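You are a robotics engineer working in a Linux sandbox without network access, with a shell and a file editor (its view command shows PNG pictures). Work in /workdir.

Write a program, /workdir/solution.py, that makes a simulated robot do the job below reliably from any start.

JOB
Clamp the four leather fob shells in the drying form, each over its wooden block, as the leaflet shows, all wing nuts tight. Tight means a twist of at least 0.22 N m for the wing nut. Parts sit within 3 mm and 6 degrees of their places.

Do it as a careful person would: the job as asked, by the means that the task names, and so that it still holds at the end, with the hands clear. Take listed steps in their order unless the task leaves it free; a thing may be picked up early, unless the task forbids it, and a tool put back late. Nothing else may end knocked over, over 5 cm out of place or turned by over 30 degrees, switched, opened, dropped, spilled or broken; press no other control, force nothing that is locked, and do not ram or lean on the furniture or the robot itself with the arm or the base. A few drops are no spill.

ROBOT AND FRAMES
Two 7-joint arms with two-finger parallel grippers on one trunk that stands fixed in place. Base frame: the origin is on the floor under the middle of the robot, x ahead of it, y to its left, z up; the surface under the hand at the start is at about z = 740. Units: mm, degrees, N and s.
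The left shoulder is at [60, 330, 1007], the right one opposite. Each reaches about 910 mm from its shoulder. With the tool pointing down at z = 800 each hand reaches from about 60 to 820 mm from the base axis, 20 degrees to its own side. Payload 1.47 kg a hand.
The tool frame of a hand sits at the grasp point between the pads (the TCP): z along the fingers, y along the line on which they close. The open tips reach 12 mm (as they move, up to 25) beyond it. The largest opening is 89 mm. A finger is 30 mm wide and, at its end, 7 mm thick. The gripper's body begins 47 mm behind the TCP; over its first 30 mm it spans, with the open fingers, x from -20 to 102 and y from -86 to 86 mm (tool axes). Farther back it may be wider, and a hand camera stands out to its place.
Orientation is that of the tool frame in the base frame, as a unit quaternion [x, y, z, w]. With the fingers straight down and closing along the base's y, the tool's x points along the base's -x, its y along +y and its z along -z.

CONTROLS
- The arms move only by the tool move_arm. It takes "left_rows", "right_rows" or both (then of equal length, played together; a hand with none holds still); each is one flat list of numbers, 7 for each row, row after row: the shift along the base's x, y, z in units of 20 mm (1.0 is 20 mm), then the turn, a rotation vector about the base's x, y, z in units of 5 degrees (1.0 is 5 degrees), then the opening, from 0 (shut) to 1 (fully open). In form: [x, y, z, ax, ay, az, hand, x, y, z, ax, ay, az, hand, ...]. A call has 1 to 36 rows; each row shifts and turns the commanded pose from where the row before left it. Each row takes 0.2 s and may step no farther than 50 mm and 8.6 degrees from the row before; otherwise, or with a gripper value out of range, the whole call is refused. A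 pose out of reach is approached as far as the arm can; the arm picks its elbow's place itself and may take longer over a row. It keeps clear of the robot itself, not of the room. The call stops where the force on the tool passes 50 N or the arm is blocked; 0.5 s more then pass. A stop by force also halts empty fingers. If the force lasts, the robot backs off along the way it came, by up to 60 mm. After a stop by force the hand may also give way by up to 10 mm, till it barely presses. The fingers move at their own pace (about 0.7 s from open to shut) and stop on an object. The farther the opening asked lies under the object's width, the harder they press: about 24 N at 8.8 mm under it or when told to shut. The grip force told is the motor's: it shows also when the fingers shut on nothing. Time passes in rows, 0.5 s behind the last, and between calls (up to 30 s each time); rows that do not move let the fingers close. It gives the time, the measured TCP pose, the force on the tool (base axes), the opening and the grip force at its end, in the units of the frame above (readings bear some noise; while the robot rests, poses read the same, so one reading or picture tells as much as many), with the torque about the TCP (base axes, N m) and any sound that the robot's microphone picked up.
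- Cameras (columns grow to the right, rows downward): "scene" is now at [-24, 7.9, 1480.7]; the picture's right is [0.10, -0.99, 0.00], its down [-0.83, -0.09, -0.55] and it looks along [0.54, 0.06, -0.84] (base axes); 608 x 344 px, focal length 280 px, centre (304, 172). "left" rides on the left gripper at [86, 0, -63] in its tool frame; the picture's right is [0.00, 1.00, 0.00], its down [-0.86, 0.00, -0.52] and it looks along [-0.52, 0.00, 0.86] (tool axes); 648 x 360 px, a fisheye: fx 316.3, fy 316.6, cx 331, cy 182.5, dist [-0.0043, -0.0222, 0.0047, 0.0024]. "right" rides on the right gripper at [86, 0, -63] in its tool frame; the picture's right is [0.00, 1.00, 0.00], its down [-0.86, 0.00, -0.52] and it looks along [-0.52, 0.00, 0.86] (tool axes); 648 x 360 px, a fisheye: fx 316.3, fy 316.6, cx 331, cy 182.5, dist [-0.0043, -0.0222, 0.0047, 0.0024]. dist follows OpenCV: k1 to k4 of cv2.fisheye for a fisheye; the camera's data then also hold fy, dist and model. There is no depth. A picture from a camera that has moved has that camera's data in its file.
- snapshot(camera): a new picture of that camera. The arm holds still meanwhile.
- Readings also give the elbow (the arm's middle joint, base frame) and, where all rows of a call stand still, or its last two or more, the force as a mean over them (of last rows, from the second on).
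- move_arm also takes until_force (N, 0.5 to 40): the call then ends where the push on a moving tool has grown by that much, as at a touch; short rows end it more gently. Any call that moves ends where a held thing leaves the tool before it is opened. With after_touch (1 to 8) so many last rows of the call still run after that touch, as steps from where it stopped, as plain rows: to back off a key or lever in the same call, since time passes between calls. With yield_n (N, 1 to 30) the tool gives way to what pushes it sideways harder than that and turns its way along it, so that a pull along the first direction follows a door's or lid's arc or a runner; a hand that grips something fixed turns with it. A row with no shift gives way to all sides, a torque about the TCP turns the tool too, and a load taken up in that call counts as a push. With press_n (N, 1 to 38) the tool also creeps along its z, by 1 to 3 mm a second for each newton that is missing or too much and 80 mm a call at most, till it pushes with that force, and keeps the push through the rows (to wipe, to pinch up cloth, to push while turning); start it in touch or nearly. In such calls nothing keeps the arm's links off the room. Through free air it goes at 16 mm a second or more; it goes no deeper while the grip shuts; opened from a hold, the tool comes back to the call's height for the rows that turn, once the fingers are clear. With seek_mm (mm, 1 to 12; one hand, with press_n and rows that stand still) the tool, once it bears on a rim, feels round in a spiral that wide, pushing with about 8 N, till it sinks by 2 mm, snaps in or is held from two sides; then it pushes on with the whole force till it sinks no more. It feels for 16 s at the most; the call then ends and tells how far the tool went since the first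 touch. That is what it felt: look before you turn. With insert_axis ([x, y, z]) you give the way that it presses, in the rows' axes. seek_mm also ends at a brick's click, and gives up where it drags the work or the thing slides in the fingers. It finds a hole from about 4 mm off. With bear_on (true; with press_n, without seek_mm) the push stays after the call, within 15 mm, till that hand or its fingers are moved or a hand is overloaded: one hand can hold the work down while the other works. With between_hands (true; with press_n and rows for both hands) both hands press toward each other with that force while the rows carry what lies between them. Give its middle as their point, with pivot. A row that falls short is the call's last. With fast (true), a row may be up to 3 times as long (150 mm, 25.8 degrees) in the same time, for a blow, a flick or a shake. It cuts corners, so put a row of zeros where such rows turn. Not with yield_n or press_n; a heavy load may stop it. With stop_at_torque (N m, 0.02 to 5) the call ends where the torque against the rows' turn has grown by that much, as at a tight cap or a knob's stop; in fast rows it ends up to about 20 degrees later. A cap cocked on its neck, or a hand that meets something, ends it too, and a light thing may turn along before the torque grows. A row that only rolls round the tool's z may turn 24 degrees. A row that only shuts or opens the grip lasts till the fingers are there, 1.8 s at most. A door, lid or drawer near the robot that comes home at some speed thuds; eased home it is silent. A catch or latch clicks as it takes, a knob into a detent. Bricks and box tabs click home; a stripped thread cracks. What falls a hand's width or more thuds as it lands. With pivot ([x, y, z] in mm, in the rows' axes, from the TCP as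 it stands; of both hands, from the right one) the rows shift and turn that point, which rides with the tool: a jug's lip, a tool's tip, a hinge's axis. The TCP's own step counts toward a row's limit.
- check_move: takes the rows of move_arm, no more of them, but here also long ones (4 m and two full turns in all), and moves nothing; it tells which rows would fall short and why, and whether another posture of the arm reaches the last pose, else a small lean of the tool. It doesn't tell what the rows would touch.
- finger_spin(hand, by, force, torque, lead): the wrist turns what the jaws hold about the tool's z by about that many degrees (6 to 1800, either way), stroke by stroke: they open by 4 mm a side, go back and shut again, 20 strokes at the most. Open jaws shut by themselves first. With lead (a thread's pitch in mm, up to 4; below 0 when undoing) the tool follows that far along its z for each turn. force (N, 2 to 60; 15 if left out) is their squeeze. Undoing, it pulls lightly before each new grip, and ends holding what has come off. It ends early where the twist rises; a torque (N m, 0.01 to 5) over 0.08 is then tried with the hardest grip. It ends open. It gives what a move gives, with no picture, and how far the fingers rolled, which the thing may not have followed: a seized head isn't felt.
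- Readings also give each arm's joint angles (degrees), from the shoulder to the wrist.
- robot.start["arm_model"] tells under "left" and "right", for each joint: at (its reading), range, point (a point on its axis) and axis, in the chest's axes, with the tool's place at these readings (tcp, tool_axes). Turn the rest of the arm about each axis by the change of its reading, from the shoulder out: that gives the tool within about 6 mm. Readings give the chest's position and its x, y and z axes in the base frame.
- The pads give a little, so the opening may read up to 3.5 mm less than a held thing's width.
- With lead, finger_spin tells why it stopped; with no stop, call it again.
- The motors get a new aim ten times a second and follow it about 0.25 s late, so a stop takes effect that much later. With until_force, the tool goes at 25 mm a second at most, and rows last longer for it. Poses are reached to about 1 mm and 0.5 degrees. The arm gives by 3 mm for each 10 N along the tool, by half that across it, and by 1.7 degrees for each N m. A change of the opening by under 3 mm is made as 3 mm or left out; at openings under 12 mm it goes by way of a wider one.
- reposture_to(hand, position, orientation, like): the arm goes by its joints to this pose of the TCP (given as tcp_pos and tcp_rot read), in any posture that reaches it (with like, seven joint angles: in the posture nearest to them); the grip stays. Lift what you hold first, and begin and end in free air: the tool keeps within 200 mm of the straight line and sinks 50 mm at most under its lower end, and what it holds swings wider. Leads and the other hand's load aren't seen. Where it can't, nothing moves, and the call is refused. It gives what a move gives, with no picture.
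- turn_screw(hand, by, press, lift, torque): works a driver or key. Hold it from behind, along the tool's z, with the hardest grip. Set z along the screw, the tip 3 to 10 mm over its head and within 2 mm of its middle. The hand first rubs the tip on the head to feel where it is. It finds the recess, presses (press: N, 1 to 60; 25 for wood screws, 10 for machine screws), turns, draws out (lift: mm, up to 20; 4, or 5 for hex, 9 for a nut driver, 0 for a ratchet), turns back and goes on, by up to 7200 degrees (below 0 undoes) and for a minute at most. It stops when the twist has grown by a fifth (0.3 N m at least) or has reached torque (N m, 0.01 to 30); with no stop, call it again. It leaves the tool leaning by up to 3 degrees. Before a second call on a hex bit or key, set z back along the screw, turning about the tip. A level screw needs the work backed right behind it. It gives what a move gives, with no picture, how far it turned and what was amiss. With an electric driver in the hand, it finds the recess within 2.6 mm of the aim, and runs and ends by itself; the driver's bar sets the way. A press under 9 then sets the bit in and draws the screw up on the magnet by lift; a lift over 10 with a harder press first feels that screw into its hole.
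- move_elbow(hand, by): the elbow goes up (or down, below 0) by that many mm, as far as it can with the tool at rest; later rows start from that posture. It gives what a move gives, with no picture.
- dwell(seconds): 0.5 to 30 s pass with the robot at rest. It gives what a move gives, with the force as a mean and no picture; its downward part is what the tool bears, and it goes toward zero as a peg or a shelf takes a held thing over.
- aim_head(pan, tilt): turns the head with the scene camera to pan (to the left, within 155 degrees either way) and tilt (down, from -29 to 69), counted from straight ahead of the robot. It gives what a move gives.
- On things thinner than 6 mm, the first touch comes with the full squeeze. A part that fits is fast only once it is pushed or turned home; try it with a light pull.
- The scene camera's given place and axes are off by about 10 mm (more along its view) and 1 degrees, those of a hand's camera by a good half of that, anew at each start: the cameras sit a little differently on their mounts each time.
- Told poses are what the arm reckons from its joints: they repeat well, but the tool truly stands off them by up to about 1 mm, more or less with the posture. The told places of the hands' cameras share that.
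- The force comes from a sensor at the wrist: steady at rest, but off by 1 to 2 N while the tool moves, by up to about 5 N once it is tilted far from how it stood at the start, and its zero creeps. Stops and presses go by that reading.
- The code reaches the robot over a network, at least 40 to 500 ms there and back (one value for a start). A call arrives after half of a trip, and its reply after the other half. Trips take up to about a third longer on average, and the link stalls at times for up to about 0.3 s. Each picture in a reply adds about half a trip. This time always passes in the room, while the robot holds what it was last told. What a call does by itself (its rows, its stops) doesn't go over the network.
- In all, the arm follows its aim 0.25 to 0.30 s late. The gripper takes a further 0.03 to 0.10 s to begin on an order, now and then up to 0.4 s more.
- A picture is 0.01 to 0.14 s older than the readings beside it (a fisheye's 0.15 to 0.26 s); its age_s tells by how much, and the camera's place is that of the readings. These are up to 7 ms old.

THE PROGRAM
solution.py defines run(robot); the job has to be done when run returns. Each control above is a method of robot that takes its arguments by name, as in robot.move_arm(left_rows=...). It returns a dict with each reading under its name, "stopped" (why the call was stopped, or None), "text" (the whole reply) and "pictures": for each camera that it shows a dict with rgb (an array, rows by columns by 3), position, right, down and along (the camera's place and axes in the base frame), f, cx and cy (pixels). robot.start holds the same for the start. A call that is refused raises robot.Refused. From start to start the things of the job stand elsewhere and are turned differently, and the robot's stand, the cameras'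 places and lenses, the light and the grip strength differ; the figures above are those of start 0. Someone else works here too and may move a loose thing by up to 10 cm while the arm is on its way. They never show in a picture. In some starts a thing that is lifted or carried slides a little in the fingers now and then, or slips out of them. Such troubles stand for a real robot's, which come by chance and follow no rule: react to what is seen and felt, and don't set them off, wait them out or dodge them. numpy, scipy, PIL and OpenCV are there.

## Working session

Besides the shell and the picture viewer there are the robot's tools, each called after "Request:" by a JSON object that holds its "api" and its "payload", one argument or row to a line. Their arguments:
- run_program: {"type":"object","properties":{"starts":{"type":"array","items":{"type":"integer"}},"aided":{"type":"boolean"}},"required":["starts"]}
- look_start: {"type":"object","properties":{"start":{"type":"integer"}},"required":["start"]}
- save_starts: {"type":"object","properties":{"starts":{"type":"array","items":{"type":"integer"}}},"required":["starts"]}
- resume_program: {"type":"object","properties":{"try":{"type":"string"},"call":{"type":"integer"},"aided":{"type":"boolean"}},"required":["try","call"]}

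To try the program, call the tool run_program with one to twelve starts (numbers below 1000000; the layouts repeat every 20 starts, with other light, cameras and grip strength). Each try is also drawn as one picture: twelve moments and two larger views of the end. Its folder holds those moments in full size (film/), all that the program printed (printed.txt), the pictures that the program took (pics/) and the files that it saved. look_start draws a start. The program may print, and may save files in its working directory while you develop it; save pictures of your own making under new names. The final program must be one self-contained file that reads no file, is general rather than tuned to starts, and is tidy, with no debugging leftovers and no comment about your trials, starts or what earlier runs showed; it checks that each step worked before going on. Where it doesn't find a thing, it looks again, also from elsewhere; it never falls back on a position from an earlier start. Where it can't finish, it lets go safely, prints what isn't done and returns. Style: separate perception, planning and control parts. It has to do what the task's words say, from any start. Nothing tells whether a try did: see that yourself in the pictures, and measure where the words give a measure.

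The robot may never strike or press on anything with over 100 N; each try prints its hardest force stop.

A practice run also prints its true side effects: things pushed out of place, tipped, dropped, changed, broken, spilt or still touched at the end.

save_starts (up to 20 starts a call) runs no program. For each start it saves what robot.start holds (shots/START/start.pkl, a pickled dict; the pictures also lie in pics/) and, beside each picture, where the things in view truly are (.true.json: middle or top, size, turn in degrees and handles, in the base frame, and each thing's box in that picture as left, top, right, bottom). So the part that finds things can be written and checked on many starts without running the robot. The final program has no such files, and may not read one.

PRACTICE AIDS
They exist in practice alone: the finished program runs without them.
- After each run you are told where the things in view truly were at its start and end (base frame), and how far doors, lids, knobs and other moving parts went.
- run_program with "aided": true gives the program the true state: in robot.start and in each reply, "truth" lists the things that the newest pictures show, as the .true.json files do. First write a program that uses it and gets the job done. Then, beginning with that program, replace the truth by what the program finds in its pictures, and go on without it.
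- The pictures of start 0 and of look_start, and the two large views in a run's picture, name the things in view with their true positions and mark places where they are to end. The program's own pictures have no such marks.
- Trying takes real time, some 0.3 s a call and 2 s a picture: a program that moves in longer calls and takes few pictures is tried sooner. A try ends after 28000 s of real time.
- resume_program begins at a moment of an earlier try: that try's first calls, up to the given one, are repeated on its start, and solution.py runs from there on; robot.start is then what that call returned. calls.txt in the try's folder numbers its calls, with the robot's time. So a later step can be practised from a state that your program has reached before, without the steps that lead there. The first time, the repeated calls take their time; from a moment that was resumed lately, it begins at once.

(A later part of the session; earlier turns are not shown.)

```bash
cd /workdir && sed -n 330,700p src/f_job.py; cat x/hook.py; cat x/trials.py
```

```text
        failed = [tool for where, tool in self.tried if norm((where - part.centre)[:2]) < 14]

        def bias(side, tool):
            return self.effort(side, tool) + 25 * sum(rows_between(tool, T) <= 1 for T in failed)

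        way = plan_grasp(part, place, relief, bias)
        cramped = np.inf if way is None or len(failed) >= 3 else way.cramped + 10 * len(failed)
        if cramped > 25:
            drag = plan_drag(part, place, relief, bias)
            way = drag if drag and drag.cramped < cramped - 12 else way
        if way is None:
            self.give_up_on(part)
        return way

    def give_up_on(self, part):
        """Drop a sighting that no hand can get at. If it was a true one, a fresh look may do better."""
        self.world.forget(part)
        self.doubts.append(part.centre)
        raise Setback(f"the {part.shape.name} is out of reach")

    def examine(self, part, place):
        """See the part from two close viewpoints. Gives it as it truly lies, or None if it is not there."""
        world, way = self.world, self.choose_way(part, place)
        arm, relief = self.use(way.side), Relief(world)
        facing = facing_of(way.tool) + 70 * self.doubts_about(part)
        hovers = (viewpoint(arm.side, relief, part.centre, distance + 0.8 * part.shape.radius, facing)
                  for distance in (140, 170, 200))
        hover = next(filter(None, hovers), None)
        if hover is None:
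            self.give_up_on(part)
        arm.opening, views = FULL_GAP, []
        for tool in (side_step(arm.side, relief, hover[1]), hover[1]):
            self.travel(tool, within=15)
            views.append(arm.look())
        if world.over_form(part.centre):
            self.track_form(views[-1])
        seen = identify(part, views, self.stud_covers(part.shape))
        for other in world.loose:
            faint_neighbour = other.merit < 0.6 and apart(other.pose, part.pose) < 45
            if other is part or overlap(other, seen or part) or faint_neighbour:
                world.forget(other)
        world.note([seen] if seen else [])
        if seen not in world.loose or seen.shape is not part.shape:
            self.doubts.append(part.centre)
            self.survey(part.centre, [part.shape], distance=260)
            return None
        for view in views:
            world.map_ground(view)
        return seen

    def take(self, part, grasp):
        arm, tool, hold = self.use(grasp.side), grasp.tool, grasp.hold
        self.tried.append((part.centre, tool))
        arm.opening = grasp.opening
        self.travel(run_up(tool, grasp.opening, hold.depth + 6, Relief(self.world, without=part)))
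        if arm.feel(tool, 5):
            if norm(difference(tool, arm.pose)[:3]) > MOST_HELD_UP:
                raise Setback("something is under the fingers")
            arm.rise(0.5 + max(fingertip(hold.width) - fingertip(arm.gap), 0))
        shortfall = carry(inverse(arm.pose), tool[:3, 3]) * (1, 0, 1)
        arm.grip(hold.width)
        self.tried.pop()
        self.world.vacate(part)
        arm.hold = Hold(part.shape, shifted(hold.grip, shortfall), arm.gap, part.pose)
        arm.rise(25)

    def drag(self, part, drag):
        arm, world = self.use(drag.side), self.world
        self.tried.append((part.centre, drag.tool))
        arm.opening = 0
        self.travel(run_up(drag.tool, 0, 8, Relief(world, without=part)))
        if arm.feel(shifted(drag.tool, -8 * Z), 2) and arm.pose[2, 3] < drag.tool[2, 3] + 6:
            arm.wipe(drag.shift, 4)
            world.vacate(part)
            world.note([part.moved(drag.shift)])
        arm.rise(30)

    def check_hold(self):
        """See how the part now sits between the fingers."""
        arm = self.arm
        view = arm.look()
        seen = fit_held(arm.hold.shape, arm.hold.grip, view)
        if seen.quality < 0.4:
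            raise Setback(f"the {seen.shape.name} does not sit well in the fingers")
        arm.hold.grip = seen.pose
        return view

    def put_down(self, place):
        """Set the held part aside."""
        arm, world = self.arm, self.world
        shape = arm.hold.shape
        goal = plan_put_down(arm.side, arm.pose, arm.hold, place, Relief(world))
        if goal is None:
            raise Setback(f"there is no room to put the {shape.name} down")
        self.travel(shifted(goal, 14 * Z))
        arm.feel(shifted(goal, -3 * Z), 3)
        landing = settled(shape, arm.pose @ arm.hold.grip, world.table)
        self.let_go()
        world.note([Sighting(shape, landing, 1.0, 1.0, 1.0)])

    def let_go(self):
        arm = self.arm
        arm.open(min(max(arm.gap + 11, arm.opening), FULL_GAP))
        arm.rise(45)

    def insert(self, place):
        arm, world = self.arm, self.world
        for tries_left in (2, 1, 0):
            local, home = self.line_up(place)
            grip = arm.hold.grip
            if self.lower(place, home):
                break
            arm.rise(place.entry + 10)
            if not tries_left or angle_between(grip[:3, 2], arm.hold.grip[:3, 2]) > 12:
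                raise Setback(f"the {place.shape.name} does not go into its place")
            self.locate_form()
        self.let_go()
        world.fitted[place] = local
        view = arm.look()
        self.track_form(view)
        if not self.confirm(place, view):
            self.locate_form()

    def line_up(self, place):
        """Bring the held part just over its place. Gives that place in the base's frame and in the robot's."""
        arm, world = self.arm, self.world
        for _ in range(5):
            placing = plan_placing(arm.side, arm.hold, place, Relief(world), self.effort)
            if placing is None:
                raise Setback(f"the {place.shape.name} cannot be fitted as it is held")
            local = placing[1]
            offset = stand_off(place, arm.hold.tool_for(world.base @ local))
            self.travel(arm.hold.tool_for(shifted(world.base @ local, offset)))
            view = self.check_hold()
            if not self.track_form(view):
                self.locate_form()
                continue
            home = world.base @ local
            if place.shape is WASHER and self.has_washer(home, view):
                world.fitted[place] = local
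                raise Setback("the stud has its washer already")
            if place.on_stud:
                home = shifted(home, find_stud(home, world.base[2, 3], view, self.held_covers()))
            miss = difference(shifted(home, offset), arm.pose @ arm.hold.grip)
            if norm(miss[:3]) < 6 and norm(miss[3:]) < 6:
                self.travel(arm.hold.tool_for(shifted(home, Z * (place.entry + 5))), within=0.7)
                return local, home
        raise Setback(f"the {place.shape.name} could not be lined up")

    def has_washer(self, home, view):
        covers = self.held_covers() + self.stud_covers(WASHER)
        seen = fit_in_place(WASHER, home, view, covers)
        return seen.merit > 0.6 and norm(seen.pose[:3, 3] - home[:3, 3]) < 3 and looks_right(seen, view, covers)

    def lower(self, place, home):
        """Let the held part down along its guide, feeling for the way in. Tells whether it went in."""
        arm, grip = self.arm, self.arm.hold.grip

        def height():
            return max((arm.pose @ held)[2, 3] for held in (grip, arm.hold.grip)) - home[2, 3]

        for _ in range(3):
            arm.feel(shifted(arm.pose, -Z * (height() + 2)), 2.5)
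            touched_at = height()
            if touched_at > 1.5:
                arm.bear_down(4 if place.shape is WASHER else 6)
            if height() > place.entry - 2:
                arm.bear_down(6, seek_mm=3)
            if height() < 3 or height() > touched_at - 2:
                break
        self.check_hold()
        falls_home_from = place.entry - WASHER_THICKNESS if place.shape is WASHER else min(place.entry / 2, 6) + 0.3
        return height() < falls_home_from and apart(arm.pose @ arm.hold.grip, home) < 8

    def home_of(self, seen, place):
        """The pose in the base's frame that the part has if it sits in the place, or None.

        A part that is near its place and has sunk to its height is held there by its pins, block or studs.
        """
        local = inverse(self.world.base) @ seen.pose
        lowest = WASHER_TOP if place.shape is NUT else place.pose[2, 3]
        home = place.shape.twin_nearest(place.pose, local)
        turned = 0 if place.on_stud else angle_between(local[:3, 0], home[:3, 0])
        sunk = lowest - 4 < local[2, 3] < home[2, 3] + 2.5 and tilt(local) < (15 if place.shape is WASHER else 5.5)
        if sunk and apart(local, home) < 4 and turned < 5.5:
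            return local if place.shape is NUT else home
        return None

    def confirm(self, place, view):
        """Check a fitted part in a view. One that is amiss counts as loose again."""
        world = self.world
        seen = fit_in_place(place.shape, world.base @ world.fitted.pop(place), view, self.stud_covers(place.shape))
        home = self.home_of(seen, place) if seen.merit > 0.45 else None
        if home is None:
            seen.quality = seen.detail = 1.0
            world.note([seen])
        else:
            world.fitted[place] = home
        return home is not None

    def recover(self, place):
        """Empty the hand, and see where the form and the part have got to."""
        at_form = apart(self.arm.pose, self.world.base) < 200
        part_known = self.empty_hand(place) or place in self.world.fitted
        where = self.arm.pose[:3, 3]
        if at_form:
            with contextlib.suppress(Setback):
                self.locate_form()
        if not part_known:
            self.survey(where, [place.shape], distance=260)

    def empty_hand(self, place):
        """Set what is held aside, or else on what is under the hand. Tells whether a part was set aside."""
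        arm = self.arm
        for _ in range(2):
            with contextlib.suppress(Setback):
                if arm.hold:
                    arm.rise(25)
                    self.put_down(place)
                    return True
        with contextlib.suppress(Setback):
            if arm.hold:
                arm.feel(shifted(arm.pose, Z * (self.world.table - arm.pose[2, 3])), 3)
        with contextlib.suppress(Setback):
            self.let_go()
        return False

    def tighten(self):
        """Tighten the wing nuts crosswise, round after round, until none of them gives any more."""
        for place in NUT_PLACES:
            self.persist(self.screw, place)
        for _ in range(8):
            if max([self.persist(self.wring, place) for place in NUT_PLACES]) < 18:
                return
        raise Impasse("the wing nuts keep giving")

    def persist(self, step, place):
        for _ in range(4):
            try:
                return step(place)
            except Setback as setback:
                print(f"Trying again, as {setback}.")
                self.recover(place)
        raise Impasse("a wing nut could not be tightened")

    @contextlib.contextmanager
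    def fingers_round_nut(self, place, grip):
        """Lower the open fingers round a wing nut, and lift them afterwards. Gives the facing at which turns end."""
        plan = plan_strokes(place, Relief(self.world), self.effort)
        if plan is None:
            raise Impasse("a stud is out of reach")
        _, side, last = plan
        arm, tool = self.use(side), self.nut_grasp(place, grip, last)
        arm.opening = WING_SPAN + 14
        self.travel(shifted(tool, 14 * Z))
        try:
            if arm.feel(tool, 5):
                raise Setback("something is under the fingers")
            yield last
        finally:
            self.let_go()

    def nut_grasp(self, place, grip, last):
        """The hand on the wings, with up to half a turn to go till it faces `last`."""
        nut = self.world.base @ self.world.fitted[place]
        facing = last + 15 + (azimuth(nut[:3, 0]) + grip.facing - last - 15) % 180
        return turning_pose(np.r_[nut[:2, 3], self.world.base[2, 3]], facing, grip)

    def grip_nut(self, place, grip, last):
        """Close the fingers on the wings. Gives the angle that the hand has left to turn."""
        arm, tool = self.arm, self.nut_grasp(place, grip, last)
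        arm.roll(twist_of(arm.side, tool) - twist_of(arm.side, arm.pose))
        arm.follow([tool])
        arm.grip(grip.width)
        return (facing_of(arm.pose) - last - 10) % 360 + 10

    def screw(self, place, down_to=None):
        """Turn a wing nut by its wings' tips, half a turn at a time, until it is snug or down to that height."""
        world, snug = self.world, False
        with self.fingers_round_nut(place, BY_TIPS) as last:
            for stroke in range(18):
                if stroke % 3 == 0 or snug:
                    self.sight_nut(place)
                height = world.fitted[place][2, 3]
                to_go = (height - down_to) / THREAD_PITCH * 360 if down_to else 360
                if to_go < 40 or (snug and height < WASHER_TOP + 2.5):
                    return
                angle = min(self.grip_nut(place, BY_TIPS, last), to_go)
                start = facing_of(self.arm.pose)
                snug = self.arm.roll(-angle, FASTEST_ROLL if down_to else 9, THREAD_PITCH * angle / 360,
                                     stop_at_torque=SNUG)
                turned = (start - facing_of(self.arm.pose) + 10) % 360 - 10
                world.fitted[place] = world.fitted[place] @ level_pose(0, 0, -THREAD_PITCH * turned / 360, -turned)
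                self.arm.open(WING_SPAN + 14)
            raise Setback("a wing nut does not run down its thread")

    def wring(self, place):
        """Turn a wing nut by its wings' flats, in small steps, until it withstands the full twist. Gives the angle."""
        world, turned = self.world, 0.0
        self.tight.discard(place)
        with self.fingers_round_nut(place, BY_FLATS) as last:
            arm = self.arm
            if not self.track_form(arm.look()):
                raise Setback("the form is not where it was")
            idle_torque = arm.torque[2]
            while turned < 500:
                left = self.grip_nut(place, BY_FLATS, last)
                twist, stiffness = arm.torque[2] - idle_torque, GRIP_STIFFNESS
                while left > 0:
                    step, before = float(np.clip((TIGHT - twist) / stiffness, 2, 20)), twist
                    twist = arm.strain(-step) - idle_torque
                    left, turned = left - step, turned + step
                    stiffness = max((twist - before) / step, NUT_STIFFNESS)
                    yaw = facing_of(arm.pose) + twist / GRIP_STIFFNESS - azimuth(world.base[:3, 0])
                    world.fitted[place] = level_pose(*world.fitted[place][:3, 3], yaw)
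                    if twist >= TIGHT:
                        self.tight.add(place)
                        return turned
                arm.open(WING_SPAN + 14)
            raise Setback("a wing nut does not get tight")

    def sight_nut(self, place):
        """See how far the nut between the open fingers has come."""
        world, view = self.world, self.arm.look()
        if not self.track_form(view):
            raise Setback("the form is not where it was")
        guess = world.base @ world.fitted[place]
        seen = fit_on_stud(guess, view)
        local = inverse(world.base) @ seen.pose
        if seen.quality > 0.5 and apart(local, place.pose) < 4:
            world.fitted[place] = level_pose(*local[:3, 3], azimuth(local[:3, 0]))
        elif world.fitted[place][2, 3] > THREADED:
            del world.fitted[place]
            world.note([Sighting(NUT, guess, 1.0, 1.0, 1.0)])
            raise Setback("a wing nut is not seen on its stud")

    def withdraw(self):
        """Take the hands clear, and say what is not done."""
        if self.arm and self.arm.hold:
            self.empty_hand(next(place for place in PLACES if place.shape is self.arm.hold.shape))
        try:
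            if self.arm:
                self.park()
        except Setback as trouble:
            print(f"The hands may not be clear, as {trouble}.")
        for name, places in STEPS.items():
            missing = sum(place not in self.world.fitted for place in places)
            if missing:
                print(f"Not done: {missing} of {len(places)} {name} not fitted.")
        if len(self.tight) < len(STUDS):
            print(f"Not done: {len(STUDS) - len(self.tight)} of {len(STUDS)} wing nuts not tightened.")


def run(robot):
    job = Job(robot)
    try:
        job.do()
        print("The shells are clamped and all wing nuts are tight.")
    except (Setback, Impasse) as trouble:
        print(f"Stopping, as {trouble}.")
    finally:
        job.withdraw()


# ---- development logger ----
import time as _time, traceback as _tb, pickle as _pk, builtins as _bi
np.set_printoptions(precision=1, suppress=True, linewidth=250)
_S = dict(t=0.0, n=0, truth=None, t0=_time.time(), job=None)
_L = open("log.txt", "w", buffering=1)
def log(*a): _bi.print(f"[{_S['n']} {_S['t']:.0f}]", *a, file=_L)
def print(*a):
    log("PRINT", *a); _bi.print(f"[{_S['n']}]", *a)
def _p(T): return f"{T[:3,3]} yaw {azimuth(T[:3,0]):.1f} tilt {tilt(T):.1f}"
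def _s(s): return "None" if s is None else f"{s.shape.name} c{s.centre} yaw {azimuth(s.pose[:3,0]):.1f} tilt {tilt(s.pose):.1f} q{s.quality:.2f} d{s.detail:.2f} v{s.visible:.2f}"
def _true(c):
    if not _S["truth"]: return ""
    t = min(_S["truth"], key=lambda t: norm(np.array(t["centre"]) - c)); return f" TRUE {t['name']} {t['centre']} yaw {t.get('yaw')} tilt {t.get('tilt')}"
def _sw(side, T, elbow):
    w = T[:3, 3] - HAND_LENGTH * T[:3, 2] - SHOULDER[side]
    return SIDES[side] * (np.array(elbow) - SHOULDER[side]) @ unit(np.cross(Z, w))
class _Robot:
    def __init__(s, r): s._r = r; s.start = r.start; s.Refused = r.Refused
    def __getattr__(s, name):
        f = getattr(s._r, name)
        def call(**a):
            if _time.time() - _S["t0"] > _S.get("limit", 12500): raise TimeoutError("development time limit")
            r = f(**a); _S["n"] += 1; _S["t"] = r.get("time_s", _S["t"])
            if name == "snapshot": _S["truth"] = r.get("truth"); log("   . snapshot", a["camera"]); return r
            side = "left" if "left_rows" in a or a.get("hand") == "left" else "right"; k = side + "_"
            T = pose(r[k + "tcp_pos"], Rotation.from_quat(r[k + "tcp_rot"]).as_matrix())
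            o = {x: y for x, y in a.items() if not x.endswith("rows") and x not in ("insert_axis", "position", "orientation", "like")}
            log("   .", name[:9], side[0], len(a.get(k + "rows", [])) // 7, o or "", T[:3, 3], f"tw {twist_of(side,T):.1f} ln {180-tilt(T):.1f} gap {r[k+'finger_gap']} F", r[k + "ft_force"], "T", r[k + "ft_torque"], "q", np.round(r[k + "joint angles"]).astype(int), "el", np.round(r[k + "elbow"]).astype(int), "sw %.0f" % _sw(side, T, r[k + "elbow"]), (r["stopped"] or "")[:110], *[f"{x}={y}" for x, y in r.items() if "sound" in x or "went" in x or "micro" in x])
            return r
        return call
def _wrap(owner, name, before=None, after=None):
    f = getattr(owner, name) if not isinstance(owner, dict) else owner[name]
    def g(*a, **k):
        if before: before(*a, **k)
        try: r = f(*a, **k)
        except Setback as e:
            if not getattr(e, "seen", 0): e.seen = 1; log("SETBACK in", name, e)
            raise
        if after: after(r, *a, **k)
        return r
    if isinstance(owner, dict): owner[name] = g
    else: setattr(owner, name, g)
_G = globals(); _last = {}
_wrap(_G, "fit_thoroughly", after=lambda r, *a, **k: _last.__setitem__("fit", r))
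_wrap(_G, "fit", after=lambda r, *a, **k: _last.__setitem__("fit", r))
_wrap(_G, "identify", after=lambda r, p, v, *c: log("identify", _s(p), "->", _s(r), _true((r or p).centre)))
_wrap(_G, "fit_held", after=lambda r, s, g, v: log("held", difference(r.pose, g), f"q{r.quality:.2f} d{r.detail:.2f} v{r.visible:.2f}", s.centre(v.tool @ r.pose), _true(s.centre(v.tool @ r.pose))))
_wrap(_G, "find_stud", after=lambda r, *a: log("stud", r, f"q{_last['fit'].quality:.2f} v{_last['fit'].visible:.2f}"))
_wrap(_G, "calibrate", after=lambda r, v, *a: log("calibrate", _s(r), difference(v[0].optics.correction, np.eye(4)).round(2).tolist(), _true(r.centre)))
_wrap(_G, "spot", after=lambda r, *a, **k: log("spot", "; ".join(f"{s.shape.name} {s.centre.round()} t{tilt(s.pose):.0f} m{s.merit:.2f}" for s in r)))
_wrap(_G, "plan_pull", after=lambda r, *a: log("pull", r))
_wrap(Workplace, "track_form", before=lambda j, *a, **k: _last.__setitem__("b", j.world.base), after=lambda r, j, *a, **k: log("form", r, difference(j.world.base, _last["b"])[[0, 1, 2, 5]], _p(j.world.base), f"q{_last['fit'].quality:.2f} v{_last['fit'].visible:.2f}"))
_wrap(Workplace, "touch", after=lambda r, *a: log("touch", r))
_wrap(Job, "choose_way", after=lambda g, *a: log("grasp", g.side, g.tool[:3, 3], f"tw {twist_of(g.side,g.tool):.0f} ln {180-tilt(g.tool):.0f} cr {g.cramped:.1f}", f"DRAG {g.shift}" if isinstance(g, Drag) else f"w {g.hold.width:.1f}/{g.opening:.0f} cost {g.cost:.1f} det {g.detours}"))
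_wrap(Job, "home_of", after=lambda r, j, s, p: apart(inverse(j.world.base) @ s.pose, p.pose) < 15 and log("home", r is not None, s.shape.name, difference(inverse(j.world.base) @ s.pose, p.shape.twin_nearest(p.pose, inverse(j.world.base) @ s.pose)), f"m{s.merit:.2f}", _true(s.centre)))
_wrap(Job, "has_washer", after=lambda r, *a: log("has_washer", r, _s(_last['fit'])))
_wrap(Job, "lower", after=lambda r, j, p, h: log("lower", r, difference(j.arm.pose @ j.arm.hold.grip, h)))
_wrap(Job, "sight_nut", after=lambda r, j, p: log("nut", _p(j.world.fitted[p]), f"q{_last['fit'].quality:.2f}", carry(inverse(j.arm.pose), (j.world.base @ j.world.fitted[p])[:3, 3]), _true(NUT.centre(j.world.base @ j.world.fitted[p]))))
_wrap(Job, "wring", after=lambda r, j, p: log("wrung %.0f" % r, _p(j.world.fitted[p])))
_wrap(Arm, "strain", after=lambda r, a, d: log("strain %.1f -> %.2f gap %.1f" % (d, r, a.gap)))
_wrap(_G, "fit_on_stud", after=lambda r, *a: _last.__setitem__("fit", r))
for _n in ("install", "screw", "tighten", "put_down", "recover", "wring", "complete", "take", "drag", "insert", "examine", "draw_base_near", "withdraw"):
    _wrap(Job, _n, before=lambda j, *a, _n=_n: log("==", _n, *[f"{x.shape.name} {x.pose[:2,3]}" if isinstance(x, Place) else x for x in a if isinstance(x, (Place, float))], f"real {_time.time()-_S['t0']:.0f}"))
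_wrap(Workplace, "survey", before=lambda j, t, *a, **k: log("== survey", t))
_wrap(Arm, 'follow', after=lambda r, a, poses, within=3: (lambda d: (norm(d[:3]) > 1 or norm(d[3:]) > .7) and log('miss', d))(difference(poses[-1], a.pose)))
_look = Arm.look
def _look2(s):
    before = s.pose; v = _look(s); d = difference(v.tool, before)
    if norm(d[:3]) > .9 or norm(d[3:]) > .2: log("bias", d.round(2).tolist())
    _pk.dump(dict(gap=s.gap, correction=s.optics.correction, hold=s.hold and (s.hold.shape.name, s.hold.grip), base=_S["job"].world.base), open(f"look{_S['n']}.pk", "wb"))
    return v
Arm.look = _look2
_init = Job.__init__
def _init2(s, r): _init(s, r); _S["job"] = s
Job.__init__ = _init2
_run = run
def run(robot):
    try: _run(_Robot(robot))
    except Exception:
        log(_tb.format_exc()); _bi.print(_tb.format_exc()[-900:])
    log("END real", _time.time() - _S["t0"])


# ---- recovery trials (practice only): let parts fall in awkward places and ways, then have them fetched again ----
def _drop_pose(j, rng, flip):
    arm, world = j.arm, j.world; hold = arm.hold; relief = Relief(world); options = []
    for _ in range(4000):
        if flip: spots = put_down_spots(arm.side, arm.pose, hold, relief) if not options else spots; xy = spots[rng.integers(len(spots))]
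        elif rng.random() < 0.7: xy = carry(world.base, (rng.uniform(-160, 160), rng.uniform(80, 125), 0))
        else: xy = carry(world.base, (rng.uniform(-190, 190), rng.uniform(-130, 130), 0))
        lean = rng.uniform(66, 88) if flip else rng.uniform(-10, 50); h = rng.uniform(10, 90) if flip else rng.uniform(25, 60)
        R = (hand_pose(0, bearing(arm.side, xy) + rng.uniform(-140, 140), lean) @ hold.grip)[:3, :3]
        goal = hold.tool_for(hold.shape.resting(R, world.table + h, xy))
        c = relief.cost(arm.side, goal)
        if c < 15 and relief.room(carry(goal, np.vstack([arm.carried, finger_points(arm.gap + 11)])), relief.close) > 6 and (flip or relief.room(carry(goal, arm.carried), relief.wide) > -30):
            options.append((c + h / 5 + (88 - lean) / 2 if flip else 0, goal))
            if not flip or len(options) > 40: break
        elif flip and not options: options.append((np.inf, None))
    best = cheapest(options)
def _release(j, rng, flip):
    arm = j.arm; goal = _drop_pose(j, rng, flip)
    if goal is None: log("INJECT no drop pose"); return
    j.travel(goal, 10); T = arm.pose @ arm.hold.grip
    log("INJECT drop", arm.hold.shape.name, T[:3, 3], "tilt %.0f" % tilt(T), "local", carry(inverse(j.world.base), T[:3, 3]))
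    j.let_go()
    raise Setback("the test let the part fall")
def _trials(seed):
    rng = np.random.default_rng(seed); fetch, insert, install = Job.fetch, Job.insert, Job.install; count = {}
    def fetch2(j, part, place):
        if place.shape in (FRAME, WASHER, NUT) or place in count: return fetch(j, part, place)
        if rng.random() < 0.4: count[place] = 1; return fetch(j, part, place)
        part = j.examine(part, place)
        if part is None: return
        count[place] = 1; T = part.pose; ways = []
        for sign in (1, -1):
            across = sign * T[:3, 0]; down = -T[:3, 2]
            ways.append((0, *pinch(part, pose(carry(T, part.shape.waist), np.column_stack([np.cross(across, down), across, down])), 4.0 + FLANGE * (part.shape.dome is not None), 0, -28)))
            across = sign * T[:3, 1]
            ways.append((6, *pinch(part, pose(carry(T, part.shape.waist), np.column_stack([np.cross(across, down), across, down])), 4.0 + FLANGE * (part.shape.dome is not None), 0, -28)))
        grasps = [g for g in possible_grasps(part, ways, Relief(j.world, without=part), j.effort) if g.cramped < 15]
        if not grasps: log("INJECT no flip"); return
        j.take(part, grasps[0]); _release(j, rng, True); j.put_down(place)
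    def insert2(j, place):
        if count.get(place, 0) < {NUT: 2, WASHER: 1}.get(place.shape, 0):
            count[place] = count.get(place, 0) + 1; j.check_hold(); _release(j, rng, False)
        return insert(j, place)
    Job.fetch = fetch2; Job.insert = insert2
    Job.screw = lambda *a: None; Job.tighten = lambda *a: None
_run2 = run
def run(robot):
    x = robot.start["left_tcp_pos"]; log("start", x); _S["limit"] = 11000
    _trials(int(abs(sum(x)) * 10)); _run2(robot)
```

```bash
cd /workdir && cat t89.py; echo ------; cat t90.py; echo -----; cat t86.py; echo ----; cat t81.py; echo; cat ed.py; cat lib.py; ls; ls v | tail -5
```

```text
from lib import *
from t86 import *
cv2.setNumThreads(1)
part=int(sys.argv[1]); res={}
idx=[i for i,o in enumerate(allo) if o['name']!='frame' and (o['res'] is None or i%4==0)]
for i in idx[part::2]:
    views,covers,r,b,t=redo(allo[i]); res[i]=(r is not None,b.shape.name,b.pose,b.centre,b.quality,b.detail,b.visible,b.merit,t)
    pickle.dump(res,open(f't89_{part}.pk','wb'))
------
from lib import *
from t83 import *
res={}
for k in (0,1): res.update(pickle.load(open(f't89_{k}.pk','rb')))
real={allo.index(out[k]) for k in REAL}
d=[];odd=[]
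for i,(ok,name,T,c,q,de,v,m,t) in sorted(res.items()):
    o=allo[i]; r=o['res']
    if r:
        dd=c-np.array(r['c'])
        if not ok or name!=r['name'] or norm(dd)>3 or abs(tilt(T)-r['tilt'])>8: print('DIFF',i,o['run'][-4:],o['views'],r,'->',ok,name,c,'%.0f m%.2f'%(tilt(T),m)); odd.append(i)
        else: d.append((name,*dd,q-r['q'],m,t))
    elif ok and i not in real: print('GHOST?',i,o['run'][-4:],o['name'],o['c'],'->',name,c,'%.0f m%.2f'%(tilt(T),m)); odd.append(i)
    elif not ok and i in real: print('MISSED',i,o['name'],m); odd.append(i)
for n in sorted({x[0] for x in d}):
    a=np.array([x[1:] for x in d if x[0]==n]); print(n,len(a),'mean',a.mean(0),'sd',a.std(0)[:3],'min merit',np.sort(a[:,4])[:4])
ims=[]
for i in odd[:48]:
    o=allo[i]; v=run_view(o['run'],o['views'][-1]); ok,name,T,c,*_=res[i]
    im=crop(v,[(SH[name],T)],c,half=55,sc=2).copy(); cv2.putText(im,f"{i} {ok} {res[i][7]:.2f}",(2,14),0,0.45,(255,255,0),1); ims.append(im)
save('a',grid(ims,8))
-----
from lib import *
from t83 import SH,allo,out,REAL,guess_of
import lib
def covers_for(o,views,part):
    base=views[-1].meta['base']; sh=part.shape
    things=[(Shape('p',GREY,BASE.bodies[:1]),base)]
    if sh in (WASHER,NUT): things.append((FRAME,base@level_pose(0,0,FLANGE)))
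    return covers_above(things,part.centre[2]+3)+([(FITTINGS,base)] if sh is WASHER else [])
def redo(o):
    views=[run_view(o['run'],n) for n in o['views']]; sh,Ts=guess_of(o)
    covers=covers_for(o,views,Sighting(sh,Ts[0]))
    T=max(Ts,key=lambda T:fit(sh,T,views,LOOSE,(6,4,2),covers).merit)
    keep=[]; ft=lib.fit_thoroughly
    def ft2(*a,**k):
        r=ft(*a,**k); keep.append(r); return r
    lib.fit_thoroughly=ft2
    t=time.time(); r=identify(Sighting(sh,T),views,covers); lib.fit_thoroughly=ft
    return views,covers,r,r or max(keep,key=lambda s:s.merit,default=Sighting(sh,T)),time.time()-t
if __name__=='__main__':
    ims=[]
    ks=eval(sys.argv[1])
    for k in ks:
        o=out[k]; views,covers,r,b,t=redo(o)
        print(k,o['run'][-4:],o['name'],o['c'],o['tilt'],'->',r is not None,b.shape.name,b.centre,'tilt %.0f q%.2f d%.2f v%.2f m%.2f'%(tilt(b.pose),b.quality,b.detail,b.visible,b.merit),'%.1fs'%t)
        for v in views:
            im=crop(v,[(b.shape,b.pose)],b.centre,half=55,sc=2).copy(); cv2.putText(im,f"{k} {'ok' if r else '--'} {b.merit:.2f}",(2,14),0,0.45,(255,255,0),1); ims.append(im)
    save('a',grid(ims,8))
----
# collect all identify calls of run 024 (guess, views, result)
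import glob,re,pickle,sys
out=[]
for f in sorted(glob.glob(f'runs/{sys.argv[1]}_*/log.txt')):
    run=f.split('/')[1]; snaps=[]
    for l in open(f):
        m=re.match(r'\[(\d+) \d+\]\s+\. snapshot',l)
        if m: snaps.append(int(m[1]))
        m=re.match(r'\[(\d+) \d+\] identify (.*?) c\[(.*?)\] yaw (\S+) tilt (\S+) q(\S+) d(\S+) v(\S+) -> (.*)',l)
        if m:
            r=re.match(r'(.*?) c\[(.*?)\] yaw (\S+) tilt (\S+) q(\S+) d(\S+) v(\S+)',m[9])
            out.append(dict(run=run,views=snaps[-2:],name=m[2],c=[float(x) for x in m[3].split()],yaw=float(m[4]),tilt=float(m[5]),q=float(m[6]),v=float(m[8]),
               res=r and dict(name=r[1],c=[float(x) for x in r[2].split()],yaw=float(r[3]),tilt=float(r[4]),q=float(r[5]),d=float(r[6]),v=float(r[7]))))
pickle.dump(out,open(f't81_{sys.argv[1]}.pk','wb'))
print(len(out), sum(o['res'] is None for o in out))

def sub(f,a,b):
    f='/workdir/src/'+{'a':'a_geometry','b':'b_shapes','c':'c_perception','d':'d_planning','e':'e_control','f':'f_job'}[f]+'.py'
    s=open(f).read(); assert s.count(a)==1,(f,a,s.count(a)); open(f,'w').write(s.replace(a,b))
import pickle,json,glob,os,sys,time
for f in sorted(glob.glob('/workdir/src/[a-f]_*.py')): exec(compile(open(f).read(),f,'exec'))
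def loadp(f):
    d=pickle.load(open(f,'rb')); return list(d['pictures'].values())[0]
def save(n,im): cv2.imwrite('/workdir/v/'+n+'.png',np.ascontiguousarray(im[...,::-1]) if im.ndim==3 else im)
def draw(view,items,sc=1.5,mask=False,im=None):
    im=np.clip(view.rgb,0,255).astype(np.uint8) if im is None else im
    im=cv2.resize((255*(im/255.)**.8).astype(np.uint8),None,fx=sc,fy=sc,interpolation=cv2.INTER_CUBIC)
    if mask:
        m=cv2.resize(view.hidden(),None,fx=sc,fy=sc)>.5; im[cv2.Canny(m.astype(np.uint8)*255,50,100)>0]=(255,0,0)
    for sh,T in items:
        P,n,K=contour(sh,T,view); uv=view.project(carry(T,P))
        for u in uv:
            x,y=np.round((u+.5)*sc-.5).astype(int)
            if 0<=x<im.shape[1] and 0<=y<im.shape[0]: im[y:y+1+(sc>2),x:x+1+(sc>2)]=(0,255,255)
    return im
np.set_printoptions(precision=2,suppress=True,linewidth=200)
def truth_of(s):
    T={}
    for f in glob.glob(f'/workdir/shots/{s}/pics/*.true.json'):
        d=json.load(open(f))
        for t in (d if isinstance(d,list) else d['things']): T[(t['name'],tuple(t['centre']))]=t
    return list(T.values())
def load_view(f,optics):
    d=pickle.load(open(f,'rb')); p=list(d['pictures'].values())[0]
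    if 'correction' in d and np.abs(d['correction']-np.eye(4)).max()>0: optics.correction=d['correction']
    return View(p,optics,d.get('gap'))
def views_of(s,side,names):
    o=Optics(); return [load_view(f'/workdir/runs/009_start{s}/{side}_{n}.pkl',o) for n in names]
_optics={}
def run_view(run,n):
    """View for snapshot call n of a run folder, with the optics' mat colour learnt from the earlier pictures."""
    d=f'/workdir/runs/{run}'
    looks=sorted(int(os.path.basename(f)[4:-3]) for f in glob.glob(d+'/look*.pk'))
    pics=sorted((f for f in glob.glob(d+'/pics/*.png') if 'scene' not in f and '/000_' not in f),key=lambda f:int(os.path.basename(f).split('_')[0]))
    def pic(f):
        p=json.load(open(f[:-4]+'.json')); p['rgb']=cv2.imread(f)[...,::-1].copy(); return p
    f=pics[looks.index(n)]; side=f.split('_')[-1][:-4]
    if (run,side) not in _optics:
        o=_optics[run,side]=Optics()
        for g in [g for g in pics if side in os.path.basename(g)][:14]: View(pic(g),o)
    o=copy.copy(_optics[run,side]); o.mat_samples=list(o.mat_samples)
    m=pickle.load(open(f'{d}/look{n}.pk','rb')); o.correction=m['correction']
    v=View(pic(f),o,m['gap']); v.meta=m; v.raw=pic(f)['rgb']; return v
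def crop(view,items,centre,half=55,sc=4):
    u=view.project(np.array(centre,float)); im=draw(view,items,sc,im=getattr(view,'raw',None))
    im=cv2.copyMakeBorder(im,half*sc,half*sc,half*sc,half*sc,cv2.BORDER_CONSTANT)
    x,y=np.clip(np.round(u*sc).astype(int),0,np.array(view.size)*sc); return im[y:y+2*half*sc,x:x+2*half*sc]
def grid(ims,cols):
    ims=list(ims)+[np.zeros_like(ims[0])]*(-len(ims)%cols)
    return np.vstack([np.hstack(ims[i:i+cols]) for i in range(0,len(ims),cols)])
__pycache__
build.py
core_dev.py
dev.py
e1.py
e2.py
e3.py
ed.py
explore_lib.py
kin_test.py
lg.sh
lib.py
mk.sh
mont.py
par0.pkl
pics
runs
shots
solution.py
src
src_old
src_v1
src_v2
src_v3
src_v4
src_v5
src_v6
src_v7
src_v8
src_v9
start0
t1.py
t10.py
t11.py
t12.py
t13.py
t14.py
t15.py
t16.py
t17.py
t18.py
t19.py
t2.py
t20.py
t21.py
t22.py
t23.py
t24.py
t25.py
t3.py
t30.py
t31.py
t32.py
t33.py
t34.py
t35.py
t4.py
t40.py
t5.py
t50.py
t51.py
t52.py
t53.py
t54.py
t55.py
t56.py
t57.py
t58.py
t59.py
t6.py
t60.py
t61.py
t62.pk
t62.py
t63.py
t64.py
t65.py
t66.py
t67.py
t68.py
t7.py
t70.py
t71.py
t72.py
t8.py
t80.py
t81.py
t81_024.pk
t82.py
t83.py
t84.py
t85.py
t86.py
t87.py
t88.py
t89.py
t89_0.log
t89_0.pk
t89_1.log
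t89_1.pk
t9.py
t90.py
v
x
truth28.pk
truth29.pk
truth30.pk
truth31.pk
truth32.pk
```

```bash
cd /workdir && python3 t90.py
```

```text
DIFF 52 2000 [1039, 1041] {'name': 'wing nut', 'c': [577.8, -154.0, 780.2], 'yaw': 80.5, 'tilt': 178.1, 'q': 0.54, 'd': 0.8, 'v': 1.0} -> False wing nut [ 577.64 -153.9   780.16] 177 m0.49
GHOST? 55 2000 wing nut [482.7, -139.3, 777.5] -> wing nut [ 488.96 -146.79  780.25] 179 m0.58
GHOST? 58 2000 wing nut [500.1, 78.7, 776.0] -> wing nut [505.94  68.92 791.1 ] 1 m0.74
GHOST? 63 2000 wing nut [605.3, 60.1, 766.9] -> washer [596.83  60.13 770.41] 1 m0.64
DIFF 104 2001 [686, 688] {'name': 'wing nut', 'c': [651.6, -83.0, 755.5], 'yaw': 102.8, 'tilt': 28.0, 'q': 0.57, 'd': 0.8, 'v': 1.0} -> True wing nut [609.04 -77.89 746.27] 85 m0.72
GHOST? 126 2001 wing nut [539.8, -239.3, 756.3] -> wing nut [ 559.82 -220.59  762.22] 108 m0.53
GHOST? 130 2001 wing nut [525.8, 6.1, 761.0] -> wing nut [525.58  18.46 754.65] 107 m0.53
GHOST? 133 2001 wing nut [550.1, -260.2, 752.7] -> wing nut [ 551.28 -227.29  746.69] 55 m0.56
GHOST? 135 2001 wing nut [446.8, -250.5, 755.2] -> wing nut [ 438.73 -238.19  758.72] 50 m0.53
GHOST? 139 2001 wing nut [435.6, -209.8, 775.7] -> wing nut [ 443.07 -217.15  779.15] 174 m0.55
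GHOST? 142 2001 wing nut [525.2, 8.5, 771.1] -> washer [518.07   6.76 772.12] 0 m0.70
GHOST? 143 2001 wing nut [426.3, -257.0, 752.9] -> wing nut [ 446.38 -238.29  756.89] 60 m0.52
DIFF 144 2001 [1576, 1578] {'name': 'wing nut', 'c': [475.6, -111.1, 792.0], 'yaw': 87.9, 'tilt': 19.6, 'q': 0.55, 'd': 0.8, 'v': 1.0} -> True wing nut [ 515.39 -124.27  769.7 ] 94 m0.56
GHOST? 145 2001 wing nut [418.5, 33.7, 756.6] -> wing nut [399.33  -2.13 762.63] 56 m0.51
GHOST? 147 2001 wing nut [430.2, 64.6, 746.6] -> wing nut [457.69  31.04 752.55] 110 m0.50
DIFF 180 2002 [582, 585] {'name': 'washer', 'c': [577.1, 60.5, 740.1], 'yaw': 120.9, 'tilt': 10.1, 'q': 0.66, 'd': 0.63, 'v': 1.0} -> True washer [577.76  60.55 740.09] 2 m0.90
DIFF 192 2002 [759, 761] {'name': 'wing nut', 'c': [570.8, -56.2, 753.2], 'yaw': 123.7, 'tilt': 1.3, 'q': 0.74, 'd': 0.8, 'v': 1.0} -> True wing nut [571.02 -56.1  752.78] 9 m0.70
DIFF 268 2003 [671, 673] {'name': 'washer', 'c': [614.1, -39.7, 769.8], 'yaw': 26.6, 'tilt': 1.2, 'q': 0.68, 'd': 0.77, 'v': 1.0} -> True washer [636.37 -54.77 770.18] 4 m0.77
GHOST? 311 2003 wing nut [707.1, 75.2, 747.9] -> wing nut [731.02 117.57 747.63] 90 m0.80
GHOST? 315 2003 wing nut [604.6, -91.1, 755.1] -> wing nut [646.29 -70.81 752.85] 105 m0.54
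GHOST? 318 2003 wing nut [642.6, 153.8, 769.6] -> washer [633.75 155.35 769.88] 2 m0.61
GHOST? 378 2004 wing nut [690.8, 196.9, 766.7] -> washer [682.55 199.24 770.43] 1 m0.63
GHOST? 394 2004 wing nut [481.2, 117.3, 748.3] -> wing nut [504.05  76.86 753.06] 56 m0.69
GHOST? 504 2006 wing nut [460.2, -46.0, 762.2] -> wing nut [481.25 -74.22 763.82] 75 m0.54
GHOST? 514 2006 wing nut [569.7, -36.5, 776.8] -> wing nut [563.34 -43.86 780.94] 177 m0.58
DIFF 516 2006 [1430, 1432] {'name': 'wing nut', 'c': [473.3, -47.4, 791.3], 'yaw': 32.4, 'tilt': 0.8, 'q': 0.7, 'd': 0.8, 'v': 1.0} -> True washer [472.9  -47.58 770.57] 1 m0.57
DIFF 536 2007 [210, 212] {'name': 'washer', 'c': [448.8, -189.1, 756.7], 'yaw': 6.4, 'tilt': 1.2, 'q': 0.77, 'd': 0.93, 'v': 1.0} -> True washer [ 385.02 -189.47  757.03] 1 m0.90
DIFF 624 2008 [700, 702] {'name': 'wing nut', 'c': [721.4, 161.4, 752.3], 'yaw': -31.9, 'tilt': 127.9, 'q': 0.57, 'd': 0.8, 'v': 1.0} -> True wing nut [721.72 160.84 748.54] 92 m0.72
DIFF 660 2008 [1247, 1249] {'name': 'washer', 'c': [623.3, -41.7, 770.1], 'yaw': 30.3, 'tilt': 3.4, 'q': 0.79, 'd': 0.12, 'v': 1.0} -> True wing nut [623.21 -42.07 779.86] 179 m0.55
DIFF 664 2008 [1319, 1321] {'name': 'washer', 'c': [622.9, -42.0, 770.9], 'yaw': 8.7, 'tilt': 2.4, 'q': 0.77, 'd': 0.17, 'v': 1.0} -> True wing nut [622.8  -41.44 780.75] 174 m0.55
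GHOST? 665 2008 wing nut [579.6, 218.7, 756.9] -> wing nut [543.28 200.14 752.55] 103 m0.52
GHOST? 668 2008 wing nut [580.0, 219.3, 755.9] -> wing nut [541.23 201.05 748.19] 120 m0.55
GHOST? 724 2009 wing nut [663.8, -19.6, 749.2] -> wing nut [667.28 -41.85 755.1 ] 106 m0.51
GHOST? 728 2009 wing nut [608.6, -30.3, 772.1] -> wing nut [598.54 -34.72 779.42] 179 m0.53
GHOST? 795 2011 wing nut [408.8, -63.6, 770.8] -> wing nut [417.26 -59.63 780.31] 178 m0.54
GHOST? 805 2011 wing nut [409.0, -86.0, 754.8] -> wing nut [396.59 -68.3  747.13] 87 m0.53
GHOST? 812 2011 wing nut [443.2, 117.9, 772.3] -> washer [432.13 156.66 769.27] 5 m0.53
GHOST? 814 2011 wing nut [524.5, -104.0, 754.6] -> wing nut [518.28 -89.4  756.53] 8 m0.50
oval block 14 mean [-0.01 -0.02  0.01  0.03  0.87  1.37] sd [0.08 0.12 0.12] min merit [0.71 0.8  0.8  0.84]
oval shell 15 mean [ 0.01 -0.01 -0.03  0.02  0.72  3.29] sd [0.04 0.06 0.2 ] min merit [0.58 0.59 0.62 0.62]
square block 17 mean [ 0.04 -0.01 -0.01  0.04  0.9   1.07] sd [0.12 0.12 0.13] min merit [0.8  0.81 0.85 0.86]
square shell 22 mean [ 0.01 -0.02  0.05  0.05  0.75  2.35] sd [0.11 0.15 0.14] min merit [0.65 0.71 0.72 0.72]
washer 46 mean [0.01 0.03 0.   0.07 0.82 1.7 ] sd [0.08 0.09 0.13] min merit [0.59 0.66 0.7  0.71]
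wing nut 70 mean [0.02 0.02 0.04 0.04 0.71 6.16] sd [0.16 0.21 0.2 ] min merit [0.55 0.59 0.6  0.61]
```

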